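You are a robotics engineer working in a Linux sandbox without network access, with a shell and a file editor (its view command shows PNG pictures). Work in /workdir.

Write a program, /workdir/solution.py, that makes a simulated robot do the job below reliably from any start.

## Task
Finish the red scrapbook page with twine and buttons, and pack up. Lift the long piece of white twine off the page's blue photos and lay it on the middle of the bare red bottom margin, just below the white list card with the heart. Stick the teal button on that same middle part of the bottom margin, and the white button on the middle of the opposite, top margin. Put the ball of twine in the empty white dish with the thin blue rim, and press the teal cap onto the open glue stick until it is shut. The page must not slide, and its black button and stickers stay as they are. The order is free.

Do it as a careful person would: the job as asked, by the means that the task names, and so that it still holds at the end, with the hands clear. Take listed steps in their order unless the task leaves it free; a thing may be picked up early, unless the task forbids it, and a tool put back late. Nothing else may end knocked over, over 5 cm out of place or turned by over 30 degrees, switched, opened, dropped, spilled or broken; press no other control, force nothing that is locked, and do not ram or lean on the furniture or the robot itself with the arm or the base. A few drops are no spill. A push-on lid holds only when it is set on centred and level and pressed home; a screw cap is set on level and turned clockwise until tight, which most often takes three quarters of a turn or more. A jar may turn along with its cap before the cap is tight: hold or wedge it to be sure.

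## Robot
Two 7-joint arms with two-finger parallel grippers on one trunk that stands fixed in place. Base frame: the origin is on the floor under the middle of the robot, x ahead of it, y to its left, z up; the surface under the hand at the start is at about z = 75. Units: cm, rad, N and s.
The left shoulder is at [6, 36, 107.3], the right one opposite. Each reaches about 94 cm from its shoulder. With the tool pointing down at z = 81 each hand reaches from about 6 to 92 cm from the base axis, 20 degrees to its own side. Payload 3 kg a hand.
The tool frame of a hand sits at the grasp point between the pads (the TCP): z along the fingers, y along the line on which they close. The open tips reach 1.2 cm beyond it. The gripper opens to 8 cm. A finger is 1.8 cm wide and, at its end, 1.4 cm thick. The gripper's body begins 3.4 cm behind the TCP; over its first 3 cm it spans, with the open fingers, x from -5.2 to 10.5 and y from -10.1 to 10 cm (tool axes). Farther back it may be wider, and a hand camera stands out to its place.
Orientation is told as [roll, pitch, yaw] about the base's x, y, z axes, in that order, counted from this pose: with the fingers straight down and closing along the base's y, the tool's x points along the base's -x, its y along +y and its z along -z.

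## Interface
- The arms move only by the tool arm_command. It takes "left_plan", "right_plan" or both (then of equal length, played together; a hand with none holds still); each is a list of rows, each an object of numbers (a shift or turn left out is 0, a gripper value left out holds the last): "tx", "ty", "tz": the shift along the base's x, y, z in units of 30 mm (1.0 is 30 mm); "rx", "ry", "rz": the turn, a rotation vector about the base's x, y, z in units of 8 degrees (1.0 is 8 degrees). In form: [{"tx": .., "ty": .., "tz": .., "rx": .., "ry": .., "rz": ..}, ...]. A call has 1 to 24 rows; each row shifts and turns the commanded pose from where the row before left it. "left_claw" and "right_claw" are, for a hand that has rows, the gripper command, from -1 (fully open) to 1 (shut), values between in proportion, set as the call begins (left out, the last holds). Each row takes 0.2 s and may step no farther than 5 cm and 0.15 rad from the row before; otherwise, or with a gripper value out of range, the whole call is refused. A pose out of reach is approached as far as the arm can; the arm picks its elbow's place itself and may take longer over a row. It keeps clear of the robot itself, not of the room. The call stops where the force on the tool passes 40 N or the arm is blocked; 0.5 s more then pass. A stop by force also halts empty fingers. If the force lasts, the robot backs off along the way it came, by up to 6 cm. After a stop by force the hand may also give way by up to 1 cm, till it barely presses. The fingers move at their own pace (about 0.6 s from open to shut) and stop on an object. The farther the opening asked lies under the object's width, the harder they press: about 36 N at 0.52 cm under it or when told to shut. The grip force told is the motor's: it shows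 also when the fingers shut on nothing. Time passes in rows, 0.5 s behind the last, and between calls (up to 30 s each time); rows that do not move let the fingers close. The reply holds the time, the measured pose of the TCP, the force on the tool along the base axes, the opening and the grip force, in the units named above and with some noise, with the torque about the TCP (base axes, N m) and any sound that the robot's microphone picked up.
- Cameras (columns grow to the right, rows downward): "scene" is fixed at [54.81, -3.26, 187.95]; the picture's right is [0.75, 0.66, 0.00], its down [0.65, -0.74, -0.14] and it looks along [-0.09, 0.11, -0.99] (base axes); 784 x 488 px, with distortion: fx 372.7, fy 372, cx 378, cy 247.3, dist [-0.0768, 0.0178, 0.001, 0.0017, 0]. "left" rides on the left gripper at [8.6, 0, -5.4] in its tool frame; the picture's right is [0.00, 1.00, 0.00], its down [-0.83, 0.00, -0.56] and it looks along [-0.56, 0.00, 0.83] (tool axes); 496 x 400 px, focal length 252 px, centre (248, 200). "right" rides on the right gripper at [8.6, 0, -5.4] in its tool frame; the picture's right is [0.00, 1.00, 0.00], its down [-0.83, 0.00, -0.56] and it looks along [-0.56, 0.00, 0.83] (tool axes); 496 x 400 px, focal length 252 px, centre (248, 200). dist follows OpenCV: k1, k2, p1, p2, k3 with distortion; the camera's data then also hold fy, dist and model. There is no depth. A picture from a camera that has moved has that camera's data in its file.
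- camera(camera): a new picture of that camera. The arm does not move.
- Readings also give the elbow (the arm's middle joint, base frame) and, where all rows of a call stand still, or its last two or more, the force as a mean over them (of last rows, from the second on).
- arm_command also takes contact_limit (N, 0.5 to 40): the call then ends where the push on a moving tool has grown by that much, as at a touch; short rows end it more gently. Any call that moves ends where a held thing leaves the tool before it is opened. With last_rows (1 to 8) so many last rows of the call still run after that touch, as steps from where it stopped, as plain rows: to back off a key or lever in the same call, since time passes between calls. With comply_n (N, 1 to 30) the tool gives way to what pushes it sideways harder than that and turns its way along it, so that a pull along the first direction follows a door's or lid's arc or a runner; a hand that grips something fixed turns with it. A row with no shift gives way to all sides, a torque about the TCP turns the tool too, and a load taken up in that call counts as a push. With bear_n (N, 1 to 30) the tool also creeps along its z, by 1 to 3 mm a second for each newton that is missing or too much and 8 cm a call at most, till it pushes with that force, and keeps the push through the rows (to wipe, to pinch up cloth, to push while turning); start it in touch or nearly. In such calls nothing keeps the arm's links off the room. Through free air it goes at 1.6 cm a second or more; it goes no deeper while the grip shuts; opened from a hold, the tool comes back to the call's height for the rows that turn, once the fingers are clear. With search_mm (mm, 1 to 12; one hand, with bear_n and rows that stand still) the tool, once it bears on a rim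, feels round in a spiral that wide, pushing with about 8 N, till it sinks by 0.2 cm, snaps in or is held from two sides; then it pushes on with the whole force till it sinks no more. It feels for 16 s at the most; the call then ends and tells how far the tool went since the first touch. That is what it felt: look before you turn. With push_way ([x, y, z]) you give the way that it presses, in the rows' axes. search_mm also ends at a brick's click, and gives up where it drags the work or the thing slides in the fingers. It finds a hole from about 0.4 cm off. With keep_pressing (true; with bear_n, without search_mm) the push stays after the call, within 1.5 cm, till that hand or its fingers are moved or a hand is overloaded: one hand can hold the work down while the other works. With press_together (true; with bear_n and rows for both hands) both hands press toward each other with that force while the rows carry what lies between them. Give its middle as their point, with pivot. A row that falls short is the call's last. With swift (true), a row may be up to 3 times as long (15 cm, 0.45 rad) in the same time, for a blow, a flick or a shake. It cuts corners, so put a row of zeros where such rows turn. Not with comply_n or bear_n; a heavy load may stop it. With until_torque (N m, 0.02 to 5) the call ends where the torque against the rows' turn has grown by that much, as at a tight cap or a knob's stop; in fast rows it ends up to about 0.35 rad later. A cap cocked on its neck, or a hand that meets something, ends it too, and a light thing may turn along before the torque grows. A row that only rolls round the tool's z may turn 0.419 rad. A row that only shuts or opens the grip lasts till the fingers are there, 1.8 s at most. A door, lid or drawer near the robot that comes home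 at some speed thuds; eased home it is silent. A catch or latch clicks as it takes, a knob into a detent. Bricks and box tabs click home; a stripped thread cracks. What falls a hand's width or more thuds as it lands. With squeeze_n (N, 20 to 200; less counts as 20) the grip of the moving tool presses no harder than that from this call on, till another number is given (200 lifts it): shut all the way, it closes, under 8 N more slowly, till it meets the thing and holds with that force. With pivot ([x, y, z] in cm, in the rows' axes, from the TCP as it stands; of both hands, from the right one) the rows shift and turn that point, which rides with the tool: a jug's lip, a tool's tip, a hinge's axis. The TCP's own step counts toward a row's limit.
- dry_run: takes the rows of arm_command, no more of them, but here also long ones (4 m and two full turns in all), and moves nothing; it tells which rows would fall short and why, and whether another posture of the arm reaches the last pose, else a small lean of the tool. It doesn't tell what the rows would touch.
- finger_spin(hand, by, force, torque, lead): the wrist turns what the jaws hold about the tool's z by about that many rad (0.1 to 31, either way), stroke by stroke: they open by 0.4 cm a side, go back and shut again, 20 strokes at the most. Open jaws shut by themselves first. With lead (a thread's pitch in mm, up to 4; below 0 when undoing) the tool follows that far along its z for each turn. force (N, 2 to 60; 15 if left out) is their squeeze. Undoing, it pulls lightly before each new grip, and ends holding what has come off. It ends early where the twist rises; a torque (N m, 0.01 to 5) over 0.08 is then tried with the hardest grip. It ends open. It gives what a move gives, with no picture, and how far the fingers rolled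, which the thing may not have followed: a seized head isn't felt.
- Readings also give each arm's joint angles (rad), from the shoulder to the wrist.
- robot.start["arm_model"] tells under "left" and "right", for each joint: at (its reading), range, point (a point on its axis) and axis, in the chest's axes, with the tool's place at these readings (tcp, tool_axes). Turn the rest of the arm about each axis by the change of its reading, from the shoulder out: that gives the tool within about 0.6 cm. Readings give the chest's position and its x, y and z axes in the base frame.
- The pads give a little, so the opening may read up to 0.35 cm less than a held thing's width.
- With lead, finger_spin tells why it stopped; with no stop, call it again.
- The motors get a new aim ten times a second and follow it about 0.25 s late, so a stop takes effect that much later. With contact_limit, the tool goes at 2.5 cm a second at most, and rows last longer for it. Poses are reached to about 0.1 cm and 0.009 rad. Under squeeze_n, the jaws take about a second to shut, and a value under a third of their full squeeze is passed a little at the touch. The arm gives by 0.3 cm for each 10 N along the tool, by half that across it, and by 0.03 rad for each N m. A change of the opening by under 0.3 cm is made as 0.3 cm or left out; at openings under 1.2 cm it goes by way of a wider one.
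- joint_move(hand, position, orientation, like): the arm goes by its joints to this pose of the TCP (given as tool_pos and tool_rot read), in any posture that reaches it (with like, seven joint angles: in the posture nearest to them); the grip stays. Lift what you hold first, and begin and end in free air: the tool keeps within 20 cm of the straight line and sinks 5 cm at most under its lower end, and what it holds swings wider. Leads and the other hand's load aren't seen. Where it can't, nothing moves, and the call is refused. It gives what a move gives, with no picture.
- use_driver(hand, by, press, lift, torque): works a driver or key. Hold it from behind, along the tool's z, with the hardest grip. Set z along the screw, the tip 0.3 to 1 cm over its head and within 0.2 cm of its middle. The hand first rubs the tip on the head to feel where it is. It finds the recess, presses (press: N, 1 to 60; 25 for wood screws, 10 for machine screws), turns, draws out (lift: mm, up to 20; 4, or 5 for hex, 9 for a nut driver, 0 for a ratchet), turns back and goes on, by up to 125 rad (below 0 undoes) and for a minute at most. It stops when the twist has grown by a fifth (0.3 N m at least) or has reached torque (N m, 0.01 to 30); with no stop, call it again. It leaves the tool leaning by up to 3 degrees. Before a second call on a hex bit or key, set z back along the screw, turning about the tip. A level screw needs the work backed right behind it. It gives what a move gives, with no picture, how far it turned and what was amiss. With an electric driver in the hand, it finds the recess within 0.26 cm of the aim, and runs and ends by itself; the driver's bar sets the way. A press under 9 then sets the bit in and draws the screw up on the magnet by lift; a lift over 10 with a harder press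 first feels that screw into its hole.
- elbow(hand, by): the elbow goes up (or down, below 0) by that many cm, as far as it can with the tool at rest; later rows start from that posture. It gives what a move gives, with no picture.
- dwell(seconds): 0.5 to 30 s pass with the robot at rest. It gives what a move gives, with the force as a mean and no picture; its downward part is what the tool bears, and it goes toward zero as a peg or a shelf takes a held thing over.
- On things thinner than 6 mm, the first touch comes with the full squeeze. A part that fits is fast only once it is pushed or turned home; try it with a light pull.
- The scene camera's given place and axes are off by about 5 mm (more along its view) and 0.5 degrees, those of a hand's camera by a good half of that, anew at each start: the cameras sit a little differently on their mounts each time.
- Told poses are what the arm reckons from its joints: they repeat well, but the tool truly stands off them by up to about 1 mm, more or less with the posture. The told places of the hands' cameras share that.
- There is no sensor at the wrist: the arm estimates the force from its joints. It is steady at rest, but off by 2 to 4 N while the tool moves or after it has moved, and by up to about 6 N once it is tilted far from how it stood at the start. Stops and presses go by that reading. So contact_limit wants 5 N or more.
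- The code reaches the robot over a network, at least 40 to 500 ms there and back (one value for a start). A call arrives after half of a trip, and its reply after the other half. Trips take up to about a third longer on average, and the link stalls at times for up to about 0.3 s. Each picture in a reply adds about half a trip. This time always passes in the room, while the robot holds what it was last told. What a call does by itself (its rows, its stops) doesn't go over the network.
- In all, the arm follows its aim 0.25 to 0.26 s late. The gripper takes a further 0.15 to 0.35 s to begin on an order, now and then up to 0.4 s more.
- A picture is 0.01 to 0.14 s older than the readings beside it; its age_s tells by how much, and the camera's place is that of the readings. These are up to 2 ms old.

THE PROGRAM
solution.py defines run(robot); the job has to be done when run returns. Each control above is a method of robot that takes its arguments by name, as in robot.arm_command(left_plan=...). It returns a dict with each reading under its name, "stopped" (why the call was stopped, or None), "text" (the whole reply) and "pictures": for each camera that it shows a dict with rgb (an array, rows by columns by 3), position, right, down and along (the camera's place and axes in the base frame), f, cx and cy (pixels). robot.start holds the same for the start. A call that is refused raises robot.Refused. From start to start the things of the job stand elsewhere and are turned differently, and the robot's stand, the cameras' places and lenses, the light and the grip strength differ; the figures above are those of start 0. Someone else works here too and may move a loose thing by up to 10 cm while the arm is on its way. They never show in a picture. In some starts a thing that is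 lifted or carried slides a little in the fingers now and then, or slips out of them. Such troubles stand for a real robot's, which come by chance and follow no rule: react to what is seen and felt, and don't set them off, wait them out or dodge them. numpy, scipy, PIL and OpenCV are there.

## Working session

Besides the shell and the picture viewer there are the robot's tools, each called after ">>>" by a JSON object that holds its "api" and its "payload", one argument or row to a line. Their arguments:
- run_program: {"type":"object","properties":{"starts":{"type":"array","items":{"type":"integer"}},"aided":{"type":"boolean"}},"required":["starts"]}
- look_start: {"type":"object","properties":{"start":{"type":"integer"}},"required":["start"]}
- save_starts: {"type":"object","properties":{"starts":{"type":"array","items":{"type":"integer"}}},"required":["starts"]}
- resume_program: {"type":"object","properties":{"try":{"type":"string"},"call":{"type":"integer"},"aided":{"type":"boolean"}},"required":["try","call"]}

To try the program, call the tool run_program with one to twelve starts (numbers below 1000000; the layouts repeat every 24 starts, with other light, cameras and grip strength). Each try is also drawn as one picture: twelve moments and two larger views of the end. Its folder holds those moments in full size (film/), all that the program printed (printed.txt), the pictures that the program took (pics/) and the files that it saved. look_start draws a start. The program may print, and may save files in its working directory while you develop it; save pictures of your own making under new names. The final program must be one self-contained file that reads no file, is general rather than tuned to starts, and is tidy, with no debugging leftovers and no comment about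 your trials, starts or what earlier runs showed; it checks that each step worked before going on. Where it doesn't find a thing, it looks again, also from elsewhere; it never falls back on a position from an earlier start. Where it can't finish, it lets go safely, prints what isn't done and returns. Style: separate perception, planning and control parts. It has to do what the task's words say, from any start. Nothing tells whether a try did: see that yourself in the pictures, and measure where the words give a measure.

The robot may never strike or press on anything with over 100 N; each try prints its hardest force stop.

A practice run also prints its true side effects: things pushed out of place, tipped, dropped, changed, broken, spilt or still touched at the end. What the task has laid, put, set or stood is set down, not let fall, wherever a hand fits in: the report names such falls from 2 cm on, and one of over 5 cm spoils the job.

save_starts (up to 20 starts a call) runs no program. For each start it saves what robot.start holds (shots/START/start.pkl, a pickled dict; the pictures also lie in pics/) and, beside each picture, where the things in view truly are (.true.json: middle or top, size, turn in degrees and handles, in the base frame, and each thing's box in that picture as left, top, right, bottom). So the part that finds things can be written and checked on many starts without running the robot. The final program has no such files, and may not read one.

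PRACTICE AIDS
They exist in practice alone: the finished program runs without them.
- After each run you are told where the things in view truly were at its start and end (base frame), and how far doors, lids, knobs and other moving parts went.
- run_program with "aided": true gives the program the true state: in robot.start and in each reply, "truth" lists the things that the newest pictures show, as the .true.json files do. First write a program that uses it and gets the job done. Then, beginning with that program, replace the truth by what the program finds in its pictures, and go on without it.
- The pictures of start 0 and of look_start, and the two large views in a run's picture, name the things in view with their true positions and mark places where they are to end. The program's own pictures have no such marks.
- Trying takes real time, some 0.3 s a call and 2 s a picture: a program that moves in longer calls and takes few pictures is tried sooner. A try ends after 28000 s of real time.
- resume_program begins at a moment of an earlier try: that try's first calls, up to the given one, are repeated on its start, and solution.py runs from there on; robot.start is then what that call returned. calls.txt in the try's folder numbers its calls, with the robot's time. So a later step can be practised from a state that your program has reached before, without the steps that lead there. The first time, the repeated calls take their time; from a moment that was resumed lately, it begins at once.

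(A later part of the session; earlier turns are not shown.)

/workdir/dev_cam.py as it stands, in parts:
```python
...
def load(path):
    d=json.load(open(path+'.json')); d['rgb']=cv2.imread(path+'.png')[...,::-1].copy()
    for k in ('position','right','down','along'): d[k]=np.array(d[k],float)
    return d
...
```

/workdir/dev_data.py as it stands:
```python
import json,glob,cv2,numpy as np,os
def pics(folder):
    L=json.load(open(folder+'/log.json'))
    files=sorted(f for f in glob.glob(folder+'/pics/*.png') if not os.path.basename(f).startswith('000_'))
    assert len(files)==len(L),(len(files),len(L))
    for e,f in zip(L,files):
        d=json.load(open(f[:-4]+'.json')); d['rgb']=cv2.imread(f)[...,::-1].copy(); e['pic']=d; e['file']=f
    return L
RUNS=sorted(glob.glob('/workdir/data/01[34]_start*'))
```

```bash
cd /workdir && cat /tmp/ball2.py; cat dev_run.py; cat solution.py; cat dev_build.sh
```

```text
import sys; sys.path.insert(0,'/workdir')
import built as B, pickle, numpy as np, cv2, time
from built import *
def gauss(i,s): return cv2.GaussianBlur(i,(0,0),s)
def find_ball(view, near, reach, foot=TABLE, P=(3.3,4.2,1.0,0.2,0.13),dbg=None):
    radius, height = SIZES["ball"]
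    light = np.log(view.colour.mean(axis=-1) + 0.03)
    grain = gauss(np.abs(light - gauss(light, 1.0)), 1.0)
    grain = np.log(grain / np.median(grain) + 1)
    tinted = ramp(saturation(gauss(view.colour,1.0)), P[4], P[3]).astype(np.float32)

    def rings(xy, radii):
        centres = at(xy, foot + height / 2)
        sight = centres - view.origin
        right = np.cross(sight, view.axes[1])
        across = np.stack([right, np.cross(sight, right)], axis=1)
        across /= np.linalg.norm(across, axis=-1, keepdims=True)
        swell = 1 / np.sqrt(1 - np.minimum((radius / np.linalg.norm(sight, axis=-1)) ** 2, 0.5))
        return [view.project(centres[:, None] + r * swell[:, None, None] * (compass(32) @ across)) for r in radii]

    def score(xy):
        core, body, inner, outer = rings(xy, (1.5, 2.5, P[0], P[1]))
        seen = sample(view.clear, inner) * sample(view.clear, outer)
        outline = (seen * np.tanh((sample(grain, inner) - sample(grain, outer))/P[2])).sum(axis=1) / np.maximum(seen.sum(axis=1), 24)
        within = np.hstack([core, body, inner])
        f=np.c_[outline,sample(tinted, within).mean(axis=1),np.percentile(sample(gauss(light,1.5),within),25,axis=1),np.percentile(sample(grain,within),40,axis=1),np.percentile(sample(grain,outer),50,axis=1)]
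        return outline*ramp(f[:,1],0.5,0.25),f

    def grid(middle, half, step):
        return middle + step * np.mgrid[-half:half + 1, -half:half + 1].reshape(2, -1).T

    xy = grid(np.asarray(near), int(reach / 0.5) + 1, 0.5)
    s,f = score(xy)
    xy = grid(xy[s.argmax()], 10, 0.06)
    s,f = score(xy)
    w = np.maximum(s - 0.9 * s.max(), 1e-9)
    return [Sighting(w @ xy / w.sum(), s.max())],f[s.argmax()]
if __name__=='__main__':
 S=pickle.load(open('/tmp/ballset.pkl','rb'))
 for P in eval(sys.argv[1]):
  R=[]; t=time.time()
  for d,n,tag,v,b in S:
    if len(sys.argv)>2 and not tag.startswith(sys.argv[2]): continue
    v.colour=v.colour.astype(np.float32)
    framed=v.frames(B.cylinder(B.at(b,b[2]-3.3),B.UP,3.6,1,6)); foot=75.8 if b[2]>78.8 else 75
    s,f=(find_ball(v,v.origin[:2],28,75,P) if tag.startswith('survey') else find_ball(v,b[:2]+(0.7,-0.5),3,foot,P)); s=s[0]
    R.append((d,n,tag.split('/')[0][:8],framed,s.xy-b[:2],s.score,f))
  print('====',P,(time.time()-t)/len(S))
  np.set_printoptions(precision=2,suppress=True,linewidth=200)
  for tag in sorted({r[2] for r in R}):
    ok=[r for r in R if r[2]==tag and np.linalg.norm(r[4])<1 and r[3]]; e=np.array([r[4] for r in ok]); sc=[r[5] for r in ok if r[3]]
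    print(tag,len(ok),'bias',e.mean(0),'sd',e.std(0),'max',np.abs(e).max(0),'score',np.percentile(sc,(0,5,25,50,100)))
    bad=sorted([r for r in R if r[2]==tag and np.linalg.norm(r[4])>=1],key=lambda r:-r[5]); print('  missed',[(r[0],r[1]) for r in bad if r[3]][:5])
    if len(sys.argv)<3: print('  true f',*np.percentile([r[6] for r in ok],(0,50,100),axis=0)); [print('  false',r[0],r[1],round(float(r[5]),2),r[6]) for r in bad[:4]]
import built as B, numpy as np, json, traceback, sys, time, pickle
np.set_printoptions(precision=2,suppress=True,linewidth=200)
KEEP={'ball of twine':'ball','bead dish':'dish','glue stick':'stick','glue stick cap':'cap','long piece of twine':'twine','scrapbook page':'page'}
def short(truth):
    o={}
    for t in truth or []:
        n=KEEP.get(t['name'])
        if t['name']=='self-adhesive button': n={(2.3,0.6):'teal',(3.0,0.6):'white'}.get((t['size'][0],t['size'][2]))
        if n: o[n]=t.get('centre',t.get('top'))
    return o
class Spy:
    def __init__(s,robot):
        s.r=robot; s.start=robot.start; s.Refused=robot.Refused; s.f=open('log.txt','w'); s.n=0; s.side='left'
    def __getattr__(s,name):
        def call(**kw):
            fr=sys._getframe(1); st=[]
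            while fr and len(st)<9:
                if fr.f_code.co_filename.endswith('built.py') and not fr.f_code.co_name.startswith(('_','<')) and fr.f_code.co_name not in('run','attempt','move','picture','safely','do_and_check'): st.append(fr.f_code.co_name)
                fr=fr.f_back
            s.n+=1
            try: r=getattr(s.r,name)(**kw)
            except Exception as e:
                s.f.write(f'{s.n} {name} REFUSED {e}\n'); s.f.flush(); raise
            side=kw.get('camera') or next((k[:-5] for k in kw if k.endswith('_plan')),s.side); s.side=side
            opt={k:(round(v,2) if isinstance(v,float) else v) for k,v in kw.items() if not k.endswith('_plan') and k not in('camera','push_way')}
            line=f"{s.n} {'/'.join(st[::-1])} {name[:3]} {side[0]}{len(kw.get(side+'_plan',[])) or ''} {opt or ''}"
            if name=='camera' and 'clock' not in r: line+=' '+json.dumps(short(r.get('truth'))).replace('"','').replace(' ','')
            elif name=='dry_run': line+=' '+r['text'][:300].replace('\n',' ')
            else:
                line+=f" t{r['clock']:.1f} p{np.array(r[side+'_tool_pos'])} F{np.array(r[side+'_wrist_force']).round(1)} w{r[side+'_grip_width']} g{r[side+'_grasp_force']} q{np.array(r[side+'_joint angles'])[[2,4,5]].round(1)}"
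                if r.get('stopped'): line+=' STOP '+str(r['stopped'])
                if r.get('heard'): line+=' HEARD '+str(r['heard'])
                if name=='camera': line+=' '+json.dumps(short(r.get('truth'))).replace('"','').replace(' ','')
            s.f.write(line+'\n'); s.f.flush(); return r
        return call
def ticket():
    import os
    for n in range(999):
        try: os.mkdir(f'/tmp/tickets/{n}'); return n
        except FileExistsError: pass
        except Exception: return int(np.random.default_rng().integers(999))
def spy_on(spy,name,fmt):
    f=getattr(B,name)
    def g(*a,**k):
        r=f(*a,**k); t=fmt(r,*a,**k)
        if t: spy.f.write('   '+name+' '+t+'\n'); spy.f.flush()
        return r
    setattr(B,name,g)
def run(robot,tweak=None,main=None):
    spy=Spy(robot); charts=[]
    spy_on(spy,'find',lambda r,n,v,near,reach,*a:reach<20 and n+' '+' '.join('%s %.2f'%(s.xy,s.score) for s in r))
    spy_on(spy,'most_agreed',lambda r,S:'%s of %d'%(r,len(S)))
    spy_on(spy,'find_dish',lambda r,v,near,reach,**k:k and ' '.join('%s %.2f'%(s.xy,s.score) for s in r)+'.')
    spy_on(spy,'find_held_cap',lambda r,v,h:str(None if r is None else (r-v.tcp,v.tcp)))
    spy_on(spy,'drift',lambda r,*a:str(r))
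    spy_on(spy,'plan_lay',lambda r,rc,p,t,o:str(r and (p.local(r[0].xyz),round(r[0].yaw,2),p.local(r[-1].xyz)-B.BOTTOM_MARGIN.middle,round(r[-1].yaw,2))))
    spy_on(spy,'plan_nudge',lambda r,rc,p,t,*a:(charts.append(('nudge',p.middle,p.angle,t,r and [tuple(x) for x in r])),str(r and (p.local(r[0].xyz)-B.BOTTOM_MARGIN.middle,(r[1].xyz-r[0].xyz)[:2]@p.axes.T,round(r[1].yaw-r[0].yaw,2))))[1])
    spy_on(spy,'twine_is_tidy',lambda r,p,t:'%s share %.2f mid %s'%(r,(p.outside(B.BOTTOM_MARGIN,t)<0.1).mean(),p.local(t).mean(0)-B.BOTTOM_MARGIN.middle))
    spy_on(spy,'find_upright',lambda r,sh,*a:sh is B.SHUT_STICK_SHAPE and ' '.join('%s %.2f'%(s.xy,s.score) for s in r)+'.')
    spy_on(spy,'find_page',lambda r,v:'%s %s'%(r[0],r[1] and round(np.degrees(r[1].angle),2)))
    def laid(r,c,b):
        charts.append(('chart',c.middle,c.axes,c.mid_cell,np.uint8(np.clip(c.colour*150,0,255)),r,spy.n)); pickle.dump(charts,open('charts.pkl','wb'))
        return 'None' if r is None else '%d %s'%(len(r),r.mean(0))
    spy_on(spy,'find_laid_twine',laid)
    t=time.process_time()
    try:
        if tweak: tweak(ticket(),spy)
        job=B.Job(spy)
        for side,arm in job.arms.items(): spy.f.write('offset %s %.3f %.3f %.3f\n'%(side[0],*arm.camera.offset))
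        (main or B.Job.run)(job)
    except Exception as e:
        spy.f.write(traceback.format_exc()); print('CRASH',repr(e))
    spy.f.write('cpu %.0f\n'%(time.process_time()-t)); spy.f.close()
import sys; sys.path.insert(0,'/workdir')
import numpy as np, dev_run, built as B
V=[(((-0.3,-9),(0.2,3.2),(0.63,3.9)),-0.75),(((0.0,-9),(0.5,3.0),(0.6,4.0)),-0.62),(((0.3,-9),(0.8,3.2),(0.7,3.9)),-0.72),(((0.0,-9),(0.5,3.7),(0.6,4.4)),-0.7)]
def tweak(n,spy):
    B.LAY_PATH,B.LAY_ANGLE=v=V[n%len(V)]; spy.f.write(f'variant {v}\n')
def run(robot): dev_run.run(robot,tweak)
#!/bin/bash
cd /workdir; cat src/[0-9]_*.py > built.py
```

```bash
cd /workdir && cat src/2_page.py src/3_plan.py
```

```text
# ======================================================================================
# Perception: the page and the twine
# ======================================================================================

class Page:
    """Where the page lies. Its own axes point to its top and to its left."""

    def __init__(self, middle, angle):
        self.middle, self.angle = np.asarray(middle, float), wrapped(angle)
        self.axes = heading(angle + np.array([0, np.pi / 2]))

    def place(self, local):
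        return self.middle + np.asarray(local) @ self.axes

    def local(self, xy):
        return (np.asarray(xy)[..., :2] - self.middle) @ self.axes.T

    def outside(self, patch, xy):
        """How far places lie outside a patch; below 0 inside it."""
        return (np.abs(self.local(xy) - patch.middle) - patch.half).max(axis=-1)

    def covers(self, xy):
        return np.abs(self.local(xy)).max(axis=-1) < PAGE_HALF

    def level(self, xy, grown=0.0):
        """The height of the topmost paper at these places, were each layer so much wider all round."""
        return np.max([np.where(self.outside(patch, xy) < grown, top, TABLE) for patch, top in LAYERS],
                      axis=0)


def find_page(view):
    """The middle of the largest red area, and the page if that area is all of it."""
    chart = Chart(view, view.origin[:2], 45, TABLE, 8)
    red = ((chart.blur(redness(chart.colour), 0.1) > 0.2) * chart.seen).astype(np.uint8)
    red = cv2.morphologyEx(red, cv2.MORPH_CLOSE, np.ones((5, 5)))
    _, labels, stats, _ = cv2.connectedComponentsWithStats(red)
    if len(stats) < 2 or stats[1:, cv2.CC_STAT_AREA].max() < 40 * chart.scale ** 2:
        return None, None
    cells = np.argwhere(labels == 1 + stats[1:, cv2.CC_STAT_AREA].argmax())
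    middle, size, degrees = cv2.minAreaRect(cells.astype(np.float32))
    middle = chart.place(middle)
    if np.abs(np.array(size) / chart.scale - 2 * PAGE_HALF).max() > 0.9:
        return middle, None
    pale = (saturation(chart.colour) < 0.15) * chart.colour.min(axis=-1) * chart.seen
    ways = [Page(middle, np.radians(degrees) + quarter * np.pi / 2) for quarter in range(4)]
    return middle, max(ways, key=lambda page: pale[page.outside(LIST_CARD, chart.places) < 0].mean())


def paleness(chart):
    """High on white, low on all that is dark or coloured."""
    return np.minimum(chart.colour.min(axis=-1), 1.5)


def ridges(chart, image, count=16):
    """For so many directions, how far a line as thin as twine stands out of the image."""
    reach = int(0.5 * chart.scale)
    places = np.moveaxis(np.mgrid[-reach:reach + 1, -reach:reach + 1], 0, -1) / chart.scale
    layers = []
    for along in heading(np.arange(count) * np.pi / count):
        across = np.array([-along[1], along[0]])
        stroke = np.exp(-0.5 * ((places @ along / 0.2) ** 2 + (places @ across / 0.04) ** 2))
        smooth = cv2.filter2D(image, -1, (stroke / stroke.sum()).astype(np.float32))
        sides = np.maximum(chart.shifted(smooth, 0.27 * across), chart.shifted(smooth, -0.27 * across))
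        layers.append((smooth - sides) * chart.seen)
    return np.array(layers)


def follow_ridge(chart, evidence, known, angles):
    """Extends the line `known` (cells) from its last cell, setting out at one of the angles.

    It goes on for as long as that pays, up to the twine's length. Gives the line and the gain.
    """
    width = 150
    turns = np.array([0, -0.07, 0.07, -0.16, 0.16, -0.27, 0.27, -0.4, 0.4])
    paths, angles, gains = np.array([known] * len(angles)), np.array(angles), np.zeros(len(angles))
    best, best_gain = known, 0.0
    for _ in range(len(known), int((TWINE_LENGTH + 1.0) / TRACE_STEP)):
        parent = np.repeat(np.arange(len(paths)), len(turns))
        turn = np.tile(turns, len(paths))
        angles = angles[parent] + turn
        tips = paths[parent, -1] + TRACE_STEP * chart.scale * heading(angles)
        rows, columns = np.clip(np.round(tips), 0, np.array(evidence.shape[1:]) - 1).astype(int).T
        layer = np.round(angles / np.pi * len(evidence)).astype(int) % len(evidence)
        value = np.where(distance(np.c_[rows, columns], tips) < 1, evidence[layer, rows, columns], -1)
        if paths.shape[1] > 5:
            retraced = distance(paths[parent, :-5], tips[:, None]).min(axis=1) < 0.22 * chart.scale
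            value = np.where(retraced, np.minimum(value, 0), value)
        gains = gains[parent] + value - 0.25 - 2.0 * turn ** 2
        order = np.argsort(-gains)
        _, first = np.unique(np.c_[rows // 2, columns // 2, layer][order], axis=0, return_index=True)
        keep = order[np.sort(first)[:width]]
        paths = np.concatenate([paths[parent[keep]], tips[keep, None]], axis=1)
        angles, gains = angles[keep], gains[keep]
        if gains[0] > best_gain:
            best, best_gain = paths[0], gains[0]
        elif gains[0] < best_gain - 4:
            break
    return best, best_gain


def trace_twine(chart, evidence, allowed):
    """The best line of at most the twine's length that starts in the allowed cells, or None."""
    strength = chart.blur(evidence.max(axis=0), 0.05) * allowed
    best, best_gain = None, 0.0
    for cell, _ in chart.peaks(strength, 0.4, apart=2.0, most=8):
        angle = evidence[(slice(None), *cell)].argmax() * np.pi / len(evidence)
        line, ahead = follow_ridge(chart, evidence, np.array([cell], float), [angle])
        line, behind = follow_ridge(chart, evidence, line[::-1], [angle + np.pi])
        if ahead + behind > best_gain:
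            best, best_gain = line, ahead + behind
    if best_gain < 15:
        return None
    for _ in range(4):      # past a hairpin bend at either end, the line may go on in any direction
        longer, gain = follow_ridge(chart, evidence, best[::-1], np.arange(16) * np.pi / 8)
        best = longer if gain > 5 else best[::-1]
    return chart.place(best)


def find_twine_on_photos(view, page):
    """The twine's line where it lies on the photos, whose straight borders are left out."""
    chart = Chart(view, page.place(PHOTOS.middle), PHOTOS.half + 4, TABLE + 0.5, 20, page.axes)
    pale = paleness(chart)
    straight = np.maximum(*(cv2.morphologyEx(cv2.dilate(pale, np.ones((3, 3))), cv2.MORPH_OPEN,
                                             np.ones(shape)) for shape in ((1, 91), (201, 1))))
    layers = ridges(chart, pale - np.minimum(pale, straight))
    blue = chart.ring_mean(chart.colour[..., 2] > 2 * chart.colour[..., 0], 0.3, 0.6) > 0.7
    allowed = blue & (page.outside(PHOTOS, chart.places) < 0)
    if not allowed.any():
        return None
    contrast = max(np.percentile(layers.max(axis=0)[allowed], 99), 0.15)
    white = np.percentile(pale[allowed], 99)
    too_dark = ramp(pale, 0.65 * white, 0.35 * white)
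    return trace_twine(chart, np.clip(layers / (0.7 * contrast), 0, 1) - 2 * too_dark, allowed)


def page_chart(view, page, patch):
    """A patch of the page with all that is near it."""
    return Chart(view, page.place(patch.middle), np.maximum(patch.half + 5, (9, 13)), TABLE + 0.2, 20,
                 page.axes)


def drift(chart, before):
    """How far the print in a chart lies from that in an earlier one, along the chart's axes.

    Gives None if the two do not match.
    """
    reach = int(1.5 * chart.scale)
    new, old = ((c.blur(c.light, 0.08) - c.blur(c.light, 0.5)) * cv2.erode(c.seen, np.ones((21, 21)))
                for c in (chart, before))
    match = cv2.matchTemplate(new, old[reach:-reach, reach:-reach], cv2.TM_CCORR_NORMED)
    match = cv2.resize(match, None, fx=5, fy=5, interpolation=cv2.INTER_CUBIC)
    peak = np.array(np.unravel_index(match.argmax(), match.shape))
    return ((peak - 2) / 5 - reach) / chart.scale if match.max() > 0.4 else None


def find_laid_twine(chart, before):
    """The twine's line in a chart, told from the print by a chart of the same place without it."""
    offset = drift(chart, before)
    if offset is None:
        return None
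    pale, old = paleness(chart), chart.shifted(paleness(before), -offset)
    seen = chart.seen * (chart.shifted(before.seen, -offset) > 0.99)
    relit = np.uint8(np.clip(128 + 100 * np.log((pale + 0.05) / (old + 0.05)) * seen, 0, 255))
    old = old * np.exp(chart.blur(cv2.medianBlur(relit, 31).astype(np.float32) - 128, 0.3) / 100)
    change = (pale - old) * seen
    white = np.percentile(old[seen > 0], 90)
    room = chart.blur(np.maximum(white - old, 0), 0.05)
    lighter = ridges(chart, change) / (0.45 * room + 0.03 * white)
    rough, printed = (np.abs(image - chart.blur(image, 0.15)) for image in (change, old))
    roughened = chart.blur(rough, 0.07) / (0.02 * white + 0.6 * chart.blur(printed, 0.15))
    on_white = ramp(room, 0.3 * white, 0.15 * white)
    evidence = np.clip(lighter, 0, 1) * (1 - on_white) + np.clip(roughened - 0.4, 0, 0.8) * on_white
    missing = ramp(change / (room + 0.01), 0.3, 0.1) * (1 - on_white) * seen
    inner = cv2.erode(seen, np.ones((13, 13)), borderValue=0)
    return trace_twine(chart, (evidence - 1.5 * missing) * inner, 1 - on_white)


# ======================================================================================
# Planning
# ======================================================================================

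class Pose(namedtuple("Pose", "xyz yaw tilt")):
    """A pose of a hand whose fingers close along a level line.

    The camera is on the side opposite to the heading `yaw`; `tilt` leans the tips toward it.
    """

    @property
    def rotation(self):
        return Rotation.from_euler("yz", [self.tilt, self.yaw])

    @property
    def axes(self):
        return tool_axes(self.rotation)

    def at_height(self, height):
        return self._replace(xyz=at(self.xyz, height))

    def over(self, xy):
        return self._replace(xyz=at(xy, self.xyz[2]))

    def shifted(self, by):
        return self.over(self.xyz[:2] + by)

    def raised(self, by):
        return self._replace(xyz=self.xyz + by * UP)

    def steps_to(self, goal, pace, turn):
        """The poses on the straight way to a goal, no more than a pace and a turn apart."""
        angle = np.hypot(goal.yaw - self.yaw, goal.tilt - self.tilt)
        count = int(np.ceil(max(distance(self.xyz, goal.xyz) / pace, angle / turn, 1)))
        return [Pose(*(a + (b - a) * k / count for a, b in zip(self, goal))) for k in range(1, count + 1)]


SAFE_HEIGHT = TABLE + 15.0      # with the TCP this high, the hand passes over all that is in its way
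LEVEL_VIEW = 0.6                # the tilt at which the camera looks straight down


class Reach:
    """Where an arm gets to, reckoned from the place of its wrist and the roll of its hand."""

    NEAREST, FARTHEST = 22.0, 70.3          # from the shoulder to the wrist
    WRIST_BEHIND, WRIST_ASIDE = 20.7, 8.8   # from the TCP to the wrist
    UPPER_ARM, FOREARM, KINK = 32.7, 39.3, 0.21     # the forearm's axis dips by KINK under its line
    ACROSS = 24.0                           # how far the hand may go on the other arm's side

    def __init__(self, shoulder, roll_range):
        self.shoulder, self.side = shoulder, np.sign(shoulder[1])
        self.roll_middle, self.roll_half = -np.mean(roll_range), np.ptp(roll_range) / 2

    def azimuth(self, xy):
        return np.arctan2(xy[1] - self.shoulder[1], xy[0] - self.shoulder[0])

    def span(self, xy):
        return distance(xy[:2], self.shoulder[:2])

    def unwound(self, pose):
        """The same pose with its yaw counted so that the wrist can roll there."""
        middle = self.azimuth(pose.xyz) + self.roll_middle
        return pose._replace(yaw=middle + wrapped(pose.yaw - middle))

    def slack(self, pose):
        """About how many cm a pose lies within the arm's reach; below 0 out of it."""
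        fingers = pose.axes[:, 2]
        flange = pose.xyz - self.WRIST_BEHIND * fingers - self.shoulder
        aside = flange - (flange @ fingers) * fingers
        wrist = flange - self.WRIST_ASIDE * aside / np.linalg.norm(aside)
        stretch = np.linalg.norm(wrist)
        roll = abs(pose.yaw - self.azimuth(pose.xyz) - self.roll_middle)
        return min(stretch - self.NEAREST, self.FARTHEST - stretch, 12 * (self._bend(wrist, fingers) - 0.1),
                   20 * (self.roll_half - 0.3 - roll), self.side * pose.xyz[1] + self.ACROSS)

    def _bend(self, wrist, fingers):
        """How far the hand is bent down from the forearm. A straight wrist would flip over."""
        stretch, level = np.linalg.norm(wrist), np.linalg.norm(wrist[:2])
        cosine = (stretch ** 2 + self.FOREARM ** 2 - self.UPPER_ARM ** 2) / (2 * stretch * self.FOREARM)
        pitch = np.arctan2(wrist[2], level) - np.arccos(min(cosine, 1.0)) - self.KINK
        return np.append(np.sin(pitch) * wrist[:2] / level, -np.cos(pitch)) @ fingers

    def slack_above(self, pose):
        """The least slack on the way straight up from a pose to the safe height."""
        return min(self.slack(pose.at_height(z)) for z in np.linspace(pose.xyz[2], SAFE_HEIGHT, 3))

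    def swing(self, start, goal):
        """The poses on an arc round the shoulder from one pose to another."""
        ends = np.array([(self.span(p.xyz), self.azimuth(p.xyz), p.xyz[2], p.yaw, p.tilt)
                         for p in (start, goal)])
        count = int(np.ceil(np.abs((ends[1] - ends[0])[[1, 3]] / (0.3, 0.42)).max() + 1e-6))
        return [self.within(Pose(at(self.shoulder[:2] + span * heading(azimuth), z), yaw, tilt))
                for span, azimuth, z, yaw, tilt in np.linspace(*ends, count + 1)[1:-1]] + [goal]

    def within(self, pose):
        """The pose, moved toward or away from the shoulder as far as it takes to be in reach."""
        outward = heading(self.azimuth(pose.xyz))
        return max((pose.shifted(by * outward) for by in sorted(range(-16, 17), key=abs)),
                   key=lambda option: min(self.slack(option), 0.7))

    def viewpoint(self, xy, height, along=None):
        """A pose that has the camera that high, looking straight down on a place or near it.

        If it can, the hand lies along the given heading, either way.
        """
        inward = -heading(self.azimuth(xy))
        for back in np.arange(0, 40, 2.0):
            rated = []
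            for turn in wrapped(np.arange(16) * np.pi / 8):
                yaw = self.azimuth(xy) + turn
                pose = Pose(at(xy + back * inward + 0.08 * height * heading(yaw), TABLE + height),
                            yaw, LEVEL_VIEW)
                pose = self.unwound(pose._replace(xyz=pose.xyz - pose.axes @ HandCamera.SEAT))
                awry = 0.0 if along is None else abs(np.sin(yaw - along))
                rated.append((min(self.slack_above(pose), 3.0) - 0.3 * abs(turn) - awry, pose))
            merit, pose = max(rated, key=lambda pair: pair[0])
            if merit > 0.5:
                break
        return pose

    def rest_pose(self):
        return Pose(self.shoulder + (32.0, 14.0 * self.side, 1.0), 0.0, 0.0)


Obstacle = namedtuple("Obstacle", "xy radius top")      # an upright cylinder on the table


def box_points(*sides):
    return np.array(list(itertools.product(
        *(np.linspace(low, high, int(np.ceil((high - low) / 1.2)) + 1) for low, high in sides))))


HAND_BODY = np.vstack([box_points(*box) for box in (
    ((-1.9, 1.9), (-10.1, 10.1), (-5.0, -3.4)), ((-3.1, 3.1), (-10.1, 10.1), (-10.7, -5.5)),
    ((-5.2, -2.9), (-1.6, 1.6), (-8.3, -4.3)), ((-4.5, 4.5), (-4.5, 4.5), (-14.0, -10.7)),
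    ((7.0, 10.7), (-1.9, 1.9), (-8.6, -4.7)), ((3.0, 8.0), (-1.0, 1.0), (-10.0, -7.0)))])
FINGER = np.vstack([box_points((-0.9, 0.9), (0.0, 1.4), (-0.5, TIP)),
                    box_points((-1.2, 1.2), (0.0, 2.7), (-3.4, -0.8))])


def hand_points(opening):
    """Points (tool axes) that fill the hand."""
    finger = FINGER + (0, opening / 2, 0)
    return np.vstack([HAND_BODY, finger, finger * (1, -1, 1)])


def clearance(pose, points, obstacles):
    """The least gap between obstacles and points that ride with the hand."""
    points = pose.xyz + points @ pose.axes.T
    return min((np.maximum(distance(points[:, :2], o.xy) - o.radius, points[:, 2] - o.top).min()
                for o in obstacles), default=np.inf)


def tip_depth(tilt):
    """How far the lowest edge of the fingertips lies under the TCP."""
    return TIP * np.cos(tilt) + 0.9 * abs(np.sin(tilt))


def fingertips_on(point, yaw, tilt):
    """The pose that has the lowest part of the fingertips on a point."""
    pose = Pose(point + tip_depth(tilt) * UP, yaw, tilt)
    return pose.shifted(-(pose.axes @ (-0.75 * min(tilt / 0.4, 1), 0, TIP))[:2])


# How each thing is held: the opening to go round it, the squeeze, the opening that it reads
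# when held, and how far it is lifted at the least.
Grasp = namedtuple("Grasp", "opening squeeze width lift")
GRASPS = {
    "ball": Grasp(OPEN, 20, 6.3, 4.0),
    "cap": Grasp(4.6, 25, 2.4, 9.4),
    "teal button": Grasp(4.0, 25, 2.2, 2.0),
    "white button": Grasp(4.6, 25, 2.9, 2.0),
}
HOVER = {"ball": 6.0, "cap": 5.0, "teal button": 5.0, "white button": 5.0}
CAP_HOLD = 3.0          # the TCP's height over the foot of the held cap
TIP_GAP = 0.08          # the fingertips' height over the foot of a held button


def holding_pose(name, foot, yaw, tilt):
    """The pose of a hand that holds a thing whose foot has its middle at that point."""
    if name == "cap":
        return Pose(foot + CAP_HOLD * UP, yaw, tilt)
    if name == "ball":
        pose = Pose(foot + SIZES["ball"].height / 2 * UP, yaw, tilt)
        return pose._replace(xyz=pose.xyz - 0.85 * pose.axes[:, 2])
    return fingertips_on(foot + TIP_GAP * UP, yaw, tilt)


def best_hold(reach, name, spots, tilt, obstacles):
    """The best pose of that tilt to hold a thing at one of the spots, with its merit.

    A spot is a foot, what it costs to use it, and the yaw that suits it (None: any).
    """
    points, best = hand_points(GRASPS[name].opening), (-np.inf, None, None)
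    for foot, cost, suits in spots:
        for turn in np.arange(24) * np.pi / 12:
            pose = reach.unwound(holding_pose(name, foot, reach.azimuth(foot) + turn, tilt))
            slack = reach.slack_above(pose)
            merit = 0.35 * min(slack, 2.5) - cost - 0.1 * abs(wrapped(turn)) - 0.3 * tilt * abs(np.sin(turn))
            if suits is not None:
                merit -= 0.5 * abs(np.sin(pose.yaw - suits))
            if slack > 0 and merit + 2 > best[0]:
                room = clearance(pose, points, obstacles)
                if room > 0.2 and merit + min(room, 2) > best[0]:
                    best = merit + min(room, 2), pose, foot
    return best


Transfer = namedtuple("Transfer", "side pick place goal")


def plan_transfers(reaches, name, foot, spots, pick_obstacles, place_obstacles):
    """Ways to take a thing upright from where it stands to one of the spots, the best first."""
    rated = []
    for (side, reach), tilt in itertools.product(reaches.items(), (0.0, 0.3, 0.45, 0.6, 0.7)):
        first, pick, _ = best_hold(reach, name, [(foot, 0.0, None)], tilt, pick_obstacles)
        if pick is not None:
            second, place, goal = best_hold(reach, name, spots, tilt, place_obstacles)
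            if place is not None:
                hides_stick = name == "cap" and tilt > 0.5
                merit = first + second - 2.0 * tilt - 0.01 * reach.span(foot) - 3.0 * hides_stick
                rated.append((merit, Transfer(side, pick, place, goal)))
    return [transfer for _, transfer in sorted(rated, key=lambda pair: -pair[0])]


def carry_route(reach, name, start, goal, pick, obstacles):
    """The lowest clear way for a held thing, from over one pose to over another."""
    radius = SIZES[name].radius
    foot = pick.xyz - holding_pose(name, np.zeros(3), pick.yaw, pick.tilt).xyz
    rim = (at(foot[:2] + radius * compass(16), foot[2]) - pick.xyz) @ pick.axes
    points = np.vstack([hand_points(2 * radius), rim])
    for height in np.arange(pick.xyz[2] + GRASPS[name].lift, SAFE_HEIGHT + 4):
        route = [start.at_height(height)] + reach.swing(start.at_height(height), goal.at_height(height))
        poses = [pose for a, b in zip(route, route[1:]) for pose in a.steps_to(b, 1.5, 0.15)]
        ends = min(clearance(pose, points, obstacles) for pose in (route[0], route[-1]))
        if min(clearance(pose, points, obstacles) for pose in poses) >= min(1.5, ends) - 1e-6:
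            break
    return route


def top_margin_spots(page):
    """The middle of the top margin and, for an arm that does not reach it, places near it."""
    offsets = [(0, 0)] + [(-0.3 * step, side * step) for step in (0.7, 1.4, 2.0, 2.6, 3.2, 3.8)
                          for side in (-1, 1)]
    return [(at(page.place(TOP_MARGIN.middle + offset), PAGE_TOP), 1.2 * abs(offset[1]), None)
            for offset in offsets]


def button_spot(page, twine):
    """The most central place on the bottom margin that the twine leaves for the teal button.

    Gives the place and the gap there between the button and the twine.
    """
    radius = SIZES["teal button"].radius
    offsets = np.array(list(itertools.product(
        *(np.linspace(-half, half, 41) for half in BOTTOM_MARGIN.half - (radius - 0.2, radius)))))
    places = page.place(BOTTOM_MARGIN.middle + offsets)
    gaps = distance(places[:, None], twine[None]).min(axis=1) - radius - 0.1
    best = (4 * np.minimum(gaps, 0.35) - np.linalg.norm(offsets / BOTTOM_MARGIN.half, axis=1)).argmax()
    return places[best], gaps[best]


# The twine is springy and keeps its bends: a long straight leg and a hook. Taken where the hook
# begins and drawn along as it is let down, it comes to lie in that shape, its leg along the margin.
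HOLD_AT = 15.6          # where it is taken, from its straight end
LAY_PATH = ((0.0, -9.0), (0.5, 3.0), (0.6, 4.0))    # of the hand: up and left of the margin's middle
LAY_ANGLE = -0.65       # the heading on the page of the part that is held
PINCH_OPENING = 1.0
PINCH_TIP = box_points((-0.8, 0.8), (0.4, 2.0), (TIP, TIP))


def hook_last(twine):
    """The twine's line from its straight leg to its hook; and 1 if that curls right, else -1."""
    leg = min(int(9.0 / TRACE_STEP), len(twine) - 1)
    if distance(twine[0], twine[leg]) < distance(twine[-1], twine[-1 - leg]):
        twine = twine[::-1]
    angles = np.unwrap(np.arctan2(*np.diff(twine[::3], axis=0).T[::-1]))
    return twine, 1 if angles[-3:].mean() < angles[:3].mean() else -1


def pinches(page, twine, obstacles):
    """Where both fingertips get down to the paper that the twine lies on, clear of all else.

    A tip that stood on the page alone would drag it. Gives the point's index and the pose there.
    """
    for index in range(4, len(twine) - 4):
        xy, along = twine[index - 2:index + 3].mean(axis=0), twine[index + 4] - twine[index - 4]
        level = page.level(xy)
        pose = Pose(at(xy, level + TIP), np.arctan2(along[1], along[0]), 0.0)
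        tips = pose.xyz + np.array([PINCH_TIP, PINCH_TIP * (1, -1, 1)]) @ pose.axes.T
        lengthwise, aside = np.abs((twine - xy) @ pose.axes[:2, :2]).T
        if (all((page.level(tips, grown).max(axis=1) == level).all() for grown in (-0.5, 0.25))
                and min(page.outside(patch, tips).min() for patch in KEEP_OFF) > 0.1
                and not ((lengthwise < 1.0) & (aside > 0.4) & (aside < 2.1)).any()
                and clearance(pose, hand_points(PINCH_OPENING), obstacles) > 0.2):
            yield index, pose


def lay_route(page, held_at, curl):
    """The poses that lay the hanging twine along the bottom margin."""
    first, low, last = page.place(BOTTOM_MARGIN.middle + np.multiply(LAY_PATH, (1, curl)))
    hanging = max(held_at, TWINE_LENGTH - held_at) - 3.0
    stations = (first, hanging + 2.0), (first, hanging), (low, 3.5), (last, 0.7), (last, 0.25)
    return [Pose(at(xy, TABLE + TIP + height), page.angle + curl * LAY_ANGLE, 0.0) for xy, height in stations]


def twine_side(reaches, page):
    """The arm that gets both to the photos and along the bottom margin."""
    def slack(side):
        places = [page.place(PHOTOS.middle)] + [pose.xyz for pose in lay_route(page, HOLD_AT, 1)]
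        return min(reaches[side].slack(Pose(at(xy, TABLE + TIP), reaches[side].azimuth(xy), 0.0))
                   for xy in places)

    return max(("right", "left"), key=lambda side: min(slack(side), 2.0))


def either_way(reach, poses, obstacles):
    """These poses, or all of them half a turn round, whichever suits the arm; None if neither does."""
    def merit(way):
        room = min(clearance(pose, hand_points(PINCH_OPENING), obstacles) for pose in way)
        return min(*map(reach.slack_above, way), 4 * (room - 0.2))

    best = max(([reach.unwound(pose._replace(yaw=pose.yaw + turn)) for pose in poses]
                for turn in (0, np.pi)), key=merit)
    return best if merit(best) > 0 else None


def plan_lay(reach, page, twine, obstacles):
    """The pose that pinches the twine and the poses that then lay it, or None."""
    twine, curl = hook_last(twine)
    options = [(index * TRACE_STEP, pose) for index, pose in pinches(page, twine, obstacles)]
    ways = (either_way(reach, [pose] + lay_route(page, held_at, curl), obstacles)
            for held_at, pose in sorted(options, key=lambda option: abs(option[0] - HOLD_AT)))
    return next(filter(None, ways), None)


def twine_give(twine, index, stiffness=400.0):
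    """How each point of the lying twine follows fingers that shift (x, y) and turn one of them.

    The twine bends so as to drag little over the paper. The result is points by 2 by 3.
    """
    count = len(twine)
    swings = (twine[:, None] - twine[None])[..., ::-1] * (-1, 1)        # of a point, about a point
    away = np.arange(count) - index
    beyond = (away[:, None] * away[None] > away[None] ** 2) & (np.abs(away[None]) * TRACE_STEP > 0.7)
    bending = (swings * beyond[..., None]).transpose(0, 2, 1).reshape(2 * count, count)
    rigid = np.dstack([np.tile(np.eye(2), (count, 1, 1)), swings[:, index]]).reshape(2 * count, 3)
    bends = np.linalg.solve(bending.T @ bending + stiffness * np.eye(count), -bending.T @ rigid)
    return (rigid + bending @ bends).reshape(count, 2, 3)


def untidiness(page, twines, spot):
    """How far lines stray from the bottom margin, and into the room for the button at a spot."""
    beyond = np.abs(page.local(twines) - BOTTOM_MARGIN.middle) - (BOTTOM_MARGIN.half - 0.4)
    stray = np.linalg.norm(np.maximum(beyond, 0) * (1.0, 0.6), axis=-1)
    crowding = np.maximum(SIZES["teal button"].radius + 0.45 - distance(twines, spot), 0)
    return stray.mean(axis=-1) + 0.2 * stray.max(axis=-1) + 0.3 * crowding.max(axis=-1)


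def twine_is_on_margin(page, twine, share):
    """Whether that share of the twine, and its middle, lie on the bottom margin."""
    return (page.outside(BOTTOM_MARGIN, twine.mean(axis=0)) < -0.8
            and (page.outside(BOTTOM_MARGIN, twine) < 0.1).sum() * TRACE_STEP >= share * TWINE_LENGTH)


def twine_is_tidy(page, twine):
    return (twine_is_on_margin(page, twine, 0.8) and page.covers(twine).mean() > 0.95
            and button_spot(page, twine)[1] > 0.15)


def plan_nudge(reach, page, twine, obstacles):
    """The two poses between which a short move tidies the twine most, or None if none helps."""
    steps = np.arange(-3.0, 3.1, 0.4)
    moves = np.array([(*(shift @ page.axes), turn) for shift in itertools.product(steps, steps)
                      for turn in (-0.5, -0.25, 0.0, 0.25, 0.5)])
    effort = 0.02 * np.linalg.norm(moves * (1, 1, 3), axis=1)
    spot = button_spot(page, twine)[0]
    best, least = None, untidiness(page, twine, spot) - 0.02
    for index, pose in list(pinches(page, twine, obstacles))[::2]:
        moved = twine + np.einsum("pij,mj->mpi", twine_give(twine, index), moves)
        costs = untidiness(page, moved, spot) + effort
        if costs.min() < least:
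            *shift, turn = moves[costs.argmin()]
            way = either_way(reach, [pose, pose.shifted(shift)._replace(yaw=pose.yaw + turn)], obstacles)
            if way and abs(way[1].yaw - way[0].yaw) < np.pi:
                best, least = way, costs.min()
    return best
```

```bash
cd /workdir; cat dev_eval.py | head -60; python - <<'E'
import pickle,collections
import sys; sys.path.insert(0,'/workdir')
S=pickle.load(open('/tmp/ballset.pkl','rb'))
print(len(S),collections.Counter(s[2].split('/')[0] for s in S))
E
```

```text
import sys,time,pickle,collections
from dev_data import *
import built as B
np.set_printoptions(precision=2,suppress=True,linewidth=200)
def cameras(r,L):
    out={}
    for side in('left','right'):
        c=B.HandCamera(np.zeros(3)); ok=c.calibrate([e['pic'] for e in L if e['side']==side and e['tag']=='survey']); out[side]=c
        if not ok: print('calib failed',r,side)
    return out
NAMES={'ball':'ball','dish':'dish','stick':'stick','cap':'cap','teal':'teal button','white':'white button'}
if __name__=='__main__':
    M=pickle.load(open('mounts.pkl','rb')); res=collections.defaultdict(list); fp=collections.defaultdict(list); T=collections.Counter()
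    for r in RUNS[2:]:
        L=pics(r); C=cameras(r,L)
        for e in L:
            if e['tag'] in('calib','page','twine'): continue
            v=B.View(e['pic'],C[e['side']],8.0)
            for k,n in NAMES.items():
                if len(sys.argv)>1 and k not in sys.argv[1:]: continue
                if e['tag']!='survey' and not e['tag'].endswith(k): continue
                p=np.array((e['key'] if k in e['key'] else L[8]['key'] if k in L[8]['key'] else L[-1]['key'])[k])
                near,reach=(v.origin[:2]-[6,0],28) if e['tag']=='survey' else (v.tcp[:2],13)
                t=time.time(); S=B.find(n,v,near,reach); T[k,e['tag']]=max(T[k,e['tag']],time.time()-t)
                hit=[s for s in S if B.distance(s.xy,p[:2])<1]; uv=v.project(p)
                vis=40<uv[0]<456 and 40<uv[1]<240 and B.distance(p[:2],near)<reach
                if hit: res[k,e['tag']].append([hit[0].score,*(hit[0].xy-p[:2])])
                elif vis: print('MISS',k,e['file'][-26:],e['tag'],uv)
                fp[k]+=[(round(s.score,2),e['file'][-22:-4],tuple(np.round(s.xy).astype(int).tolist())) for s in S if B.distance(s.xy,p[:2])>=1]
    for k,a in sorted(res.items()):
        a=np.array(a); print(k,len(a),'score',np.percentile(a[:,0],[0,10,50]),'bias',a[:,1:].mean(0),'sd',a[:,1:].std(0),'max %.2f'%np.abs(a[:,1:]).max(),'t %.2f'%T[k])
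    for k,a in fp.items(): print('FP',k,len(a),sorted(a)[::-1][:6])
452 Counter({'survey': 288, 'pack_ball': 96, 'ball_is_packed': 68})
```

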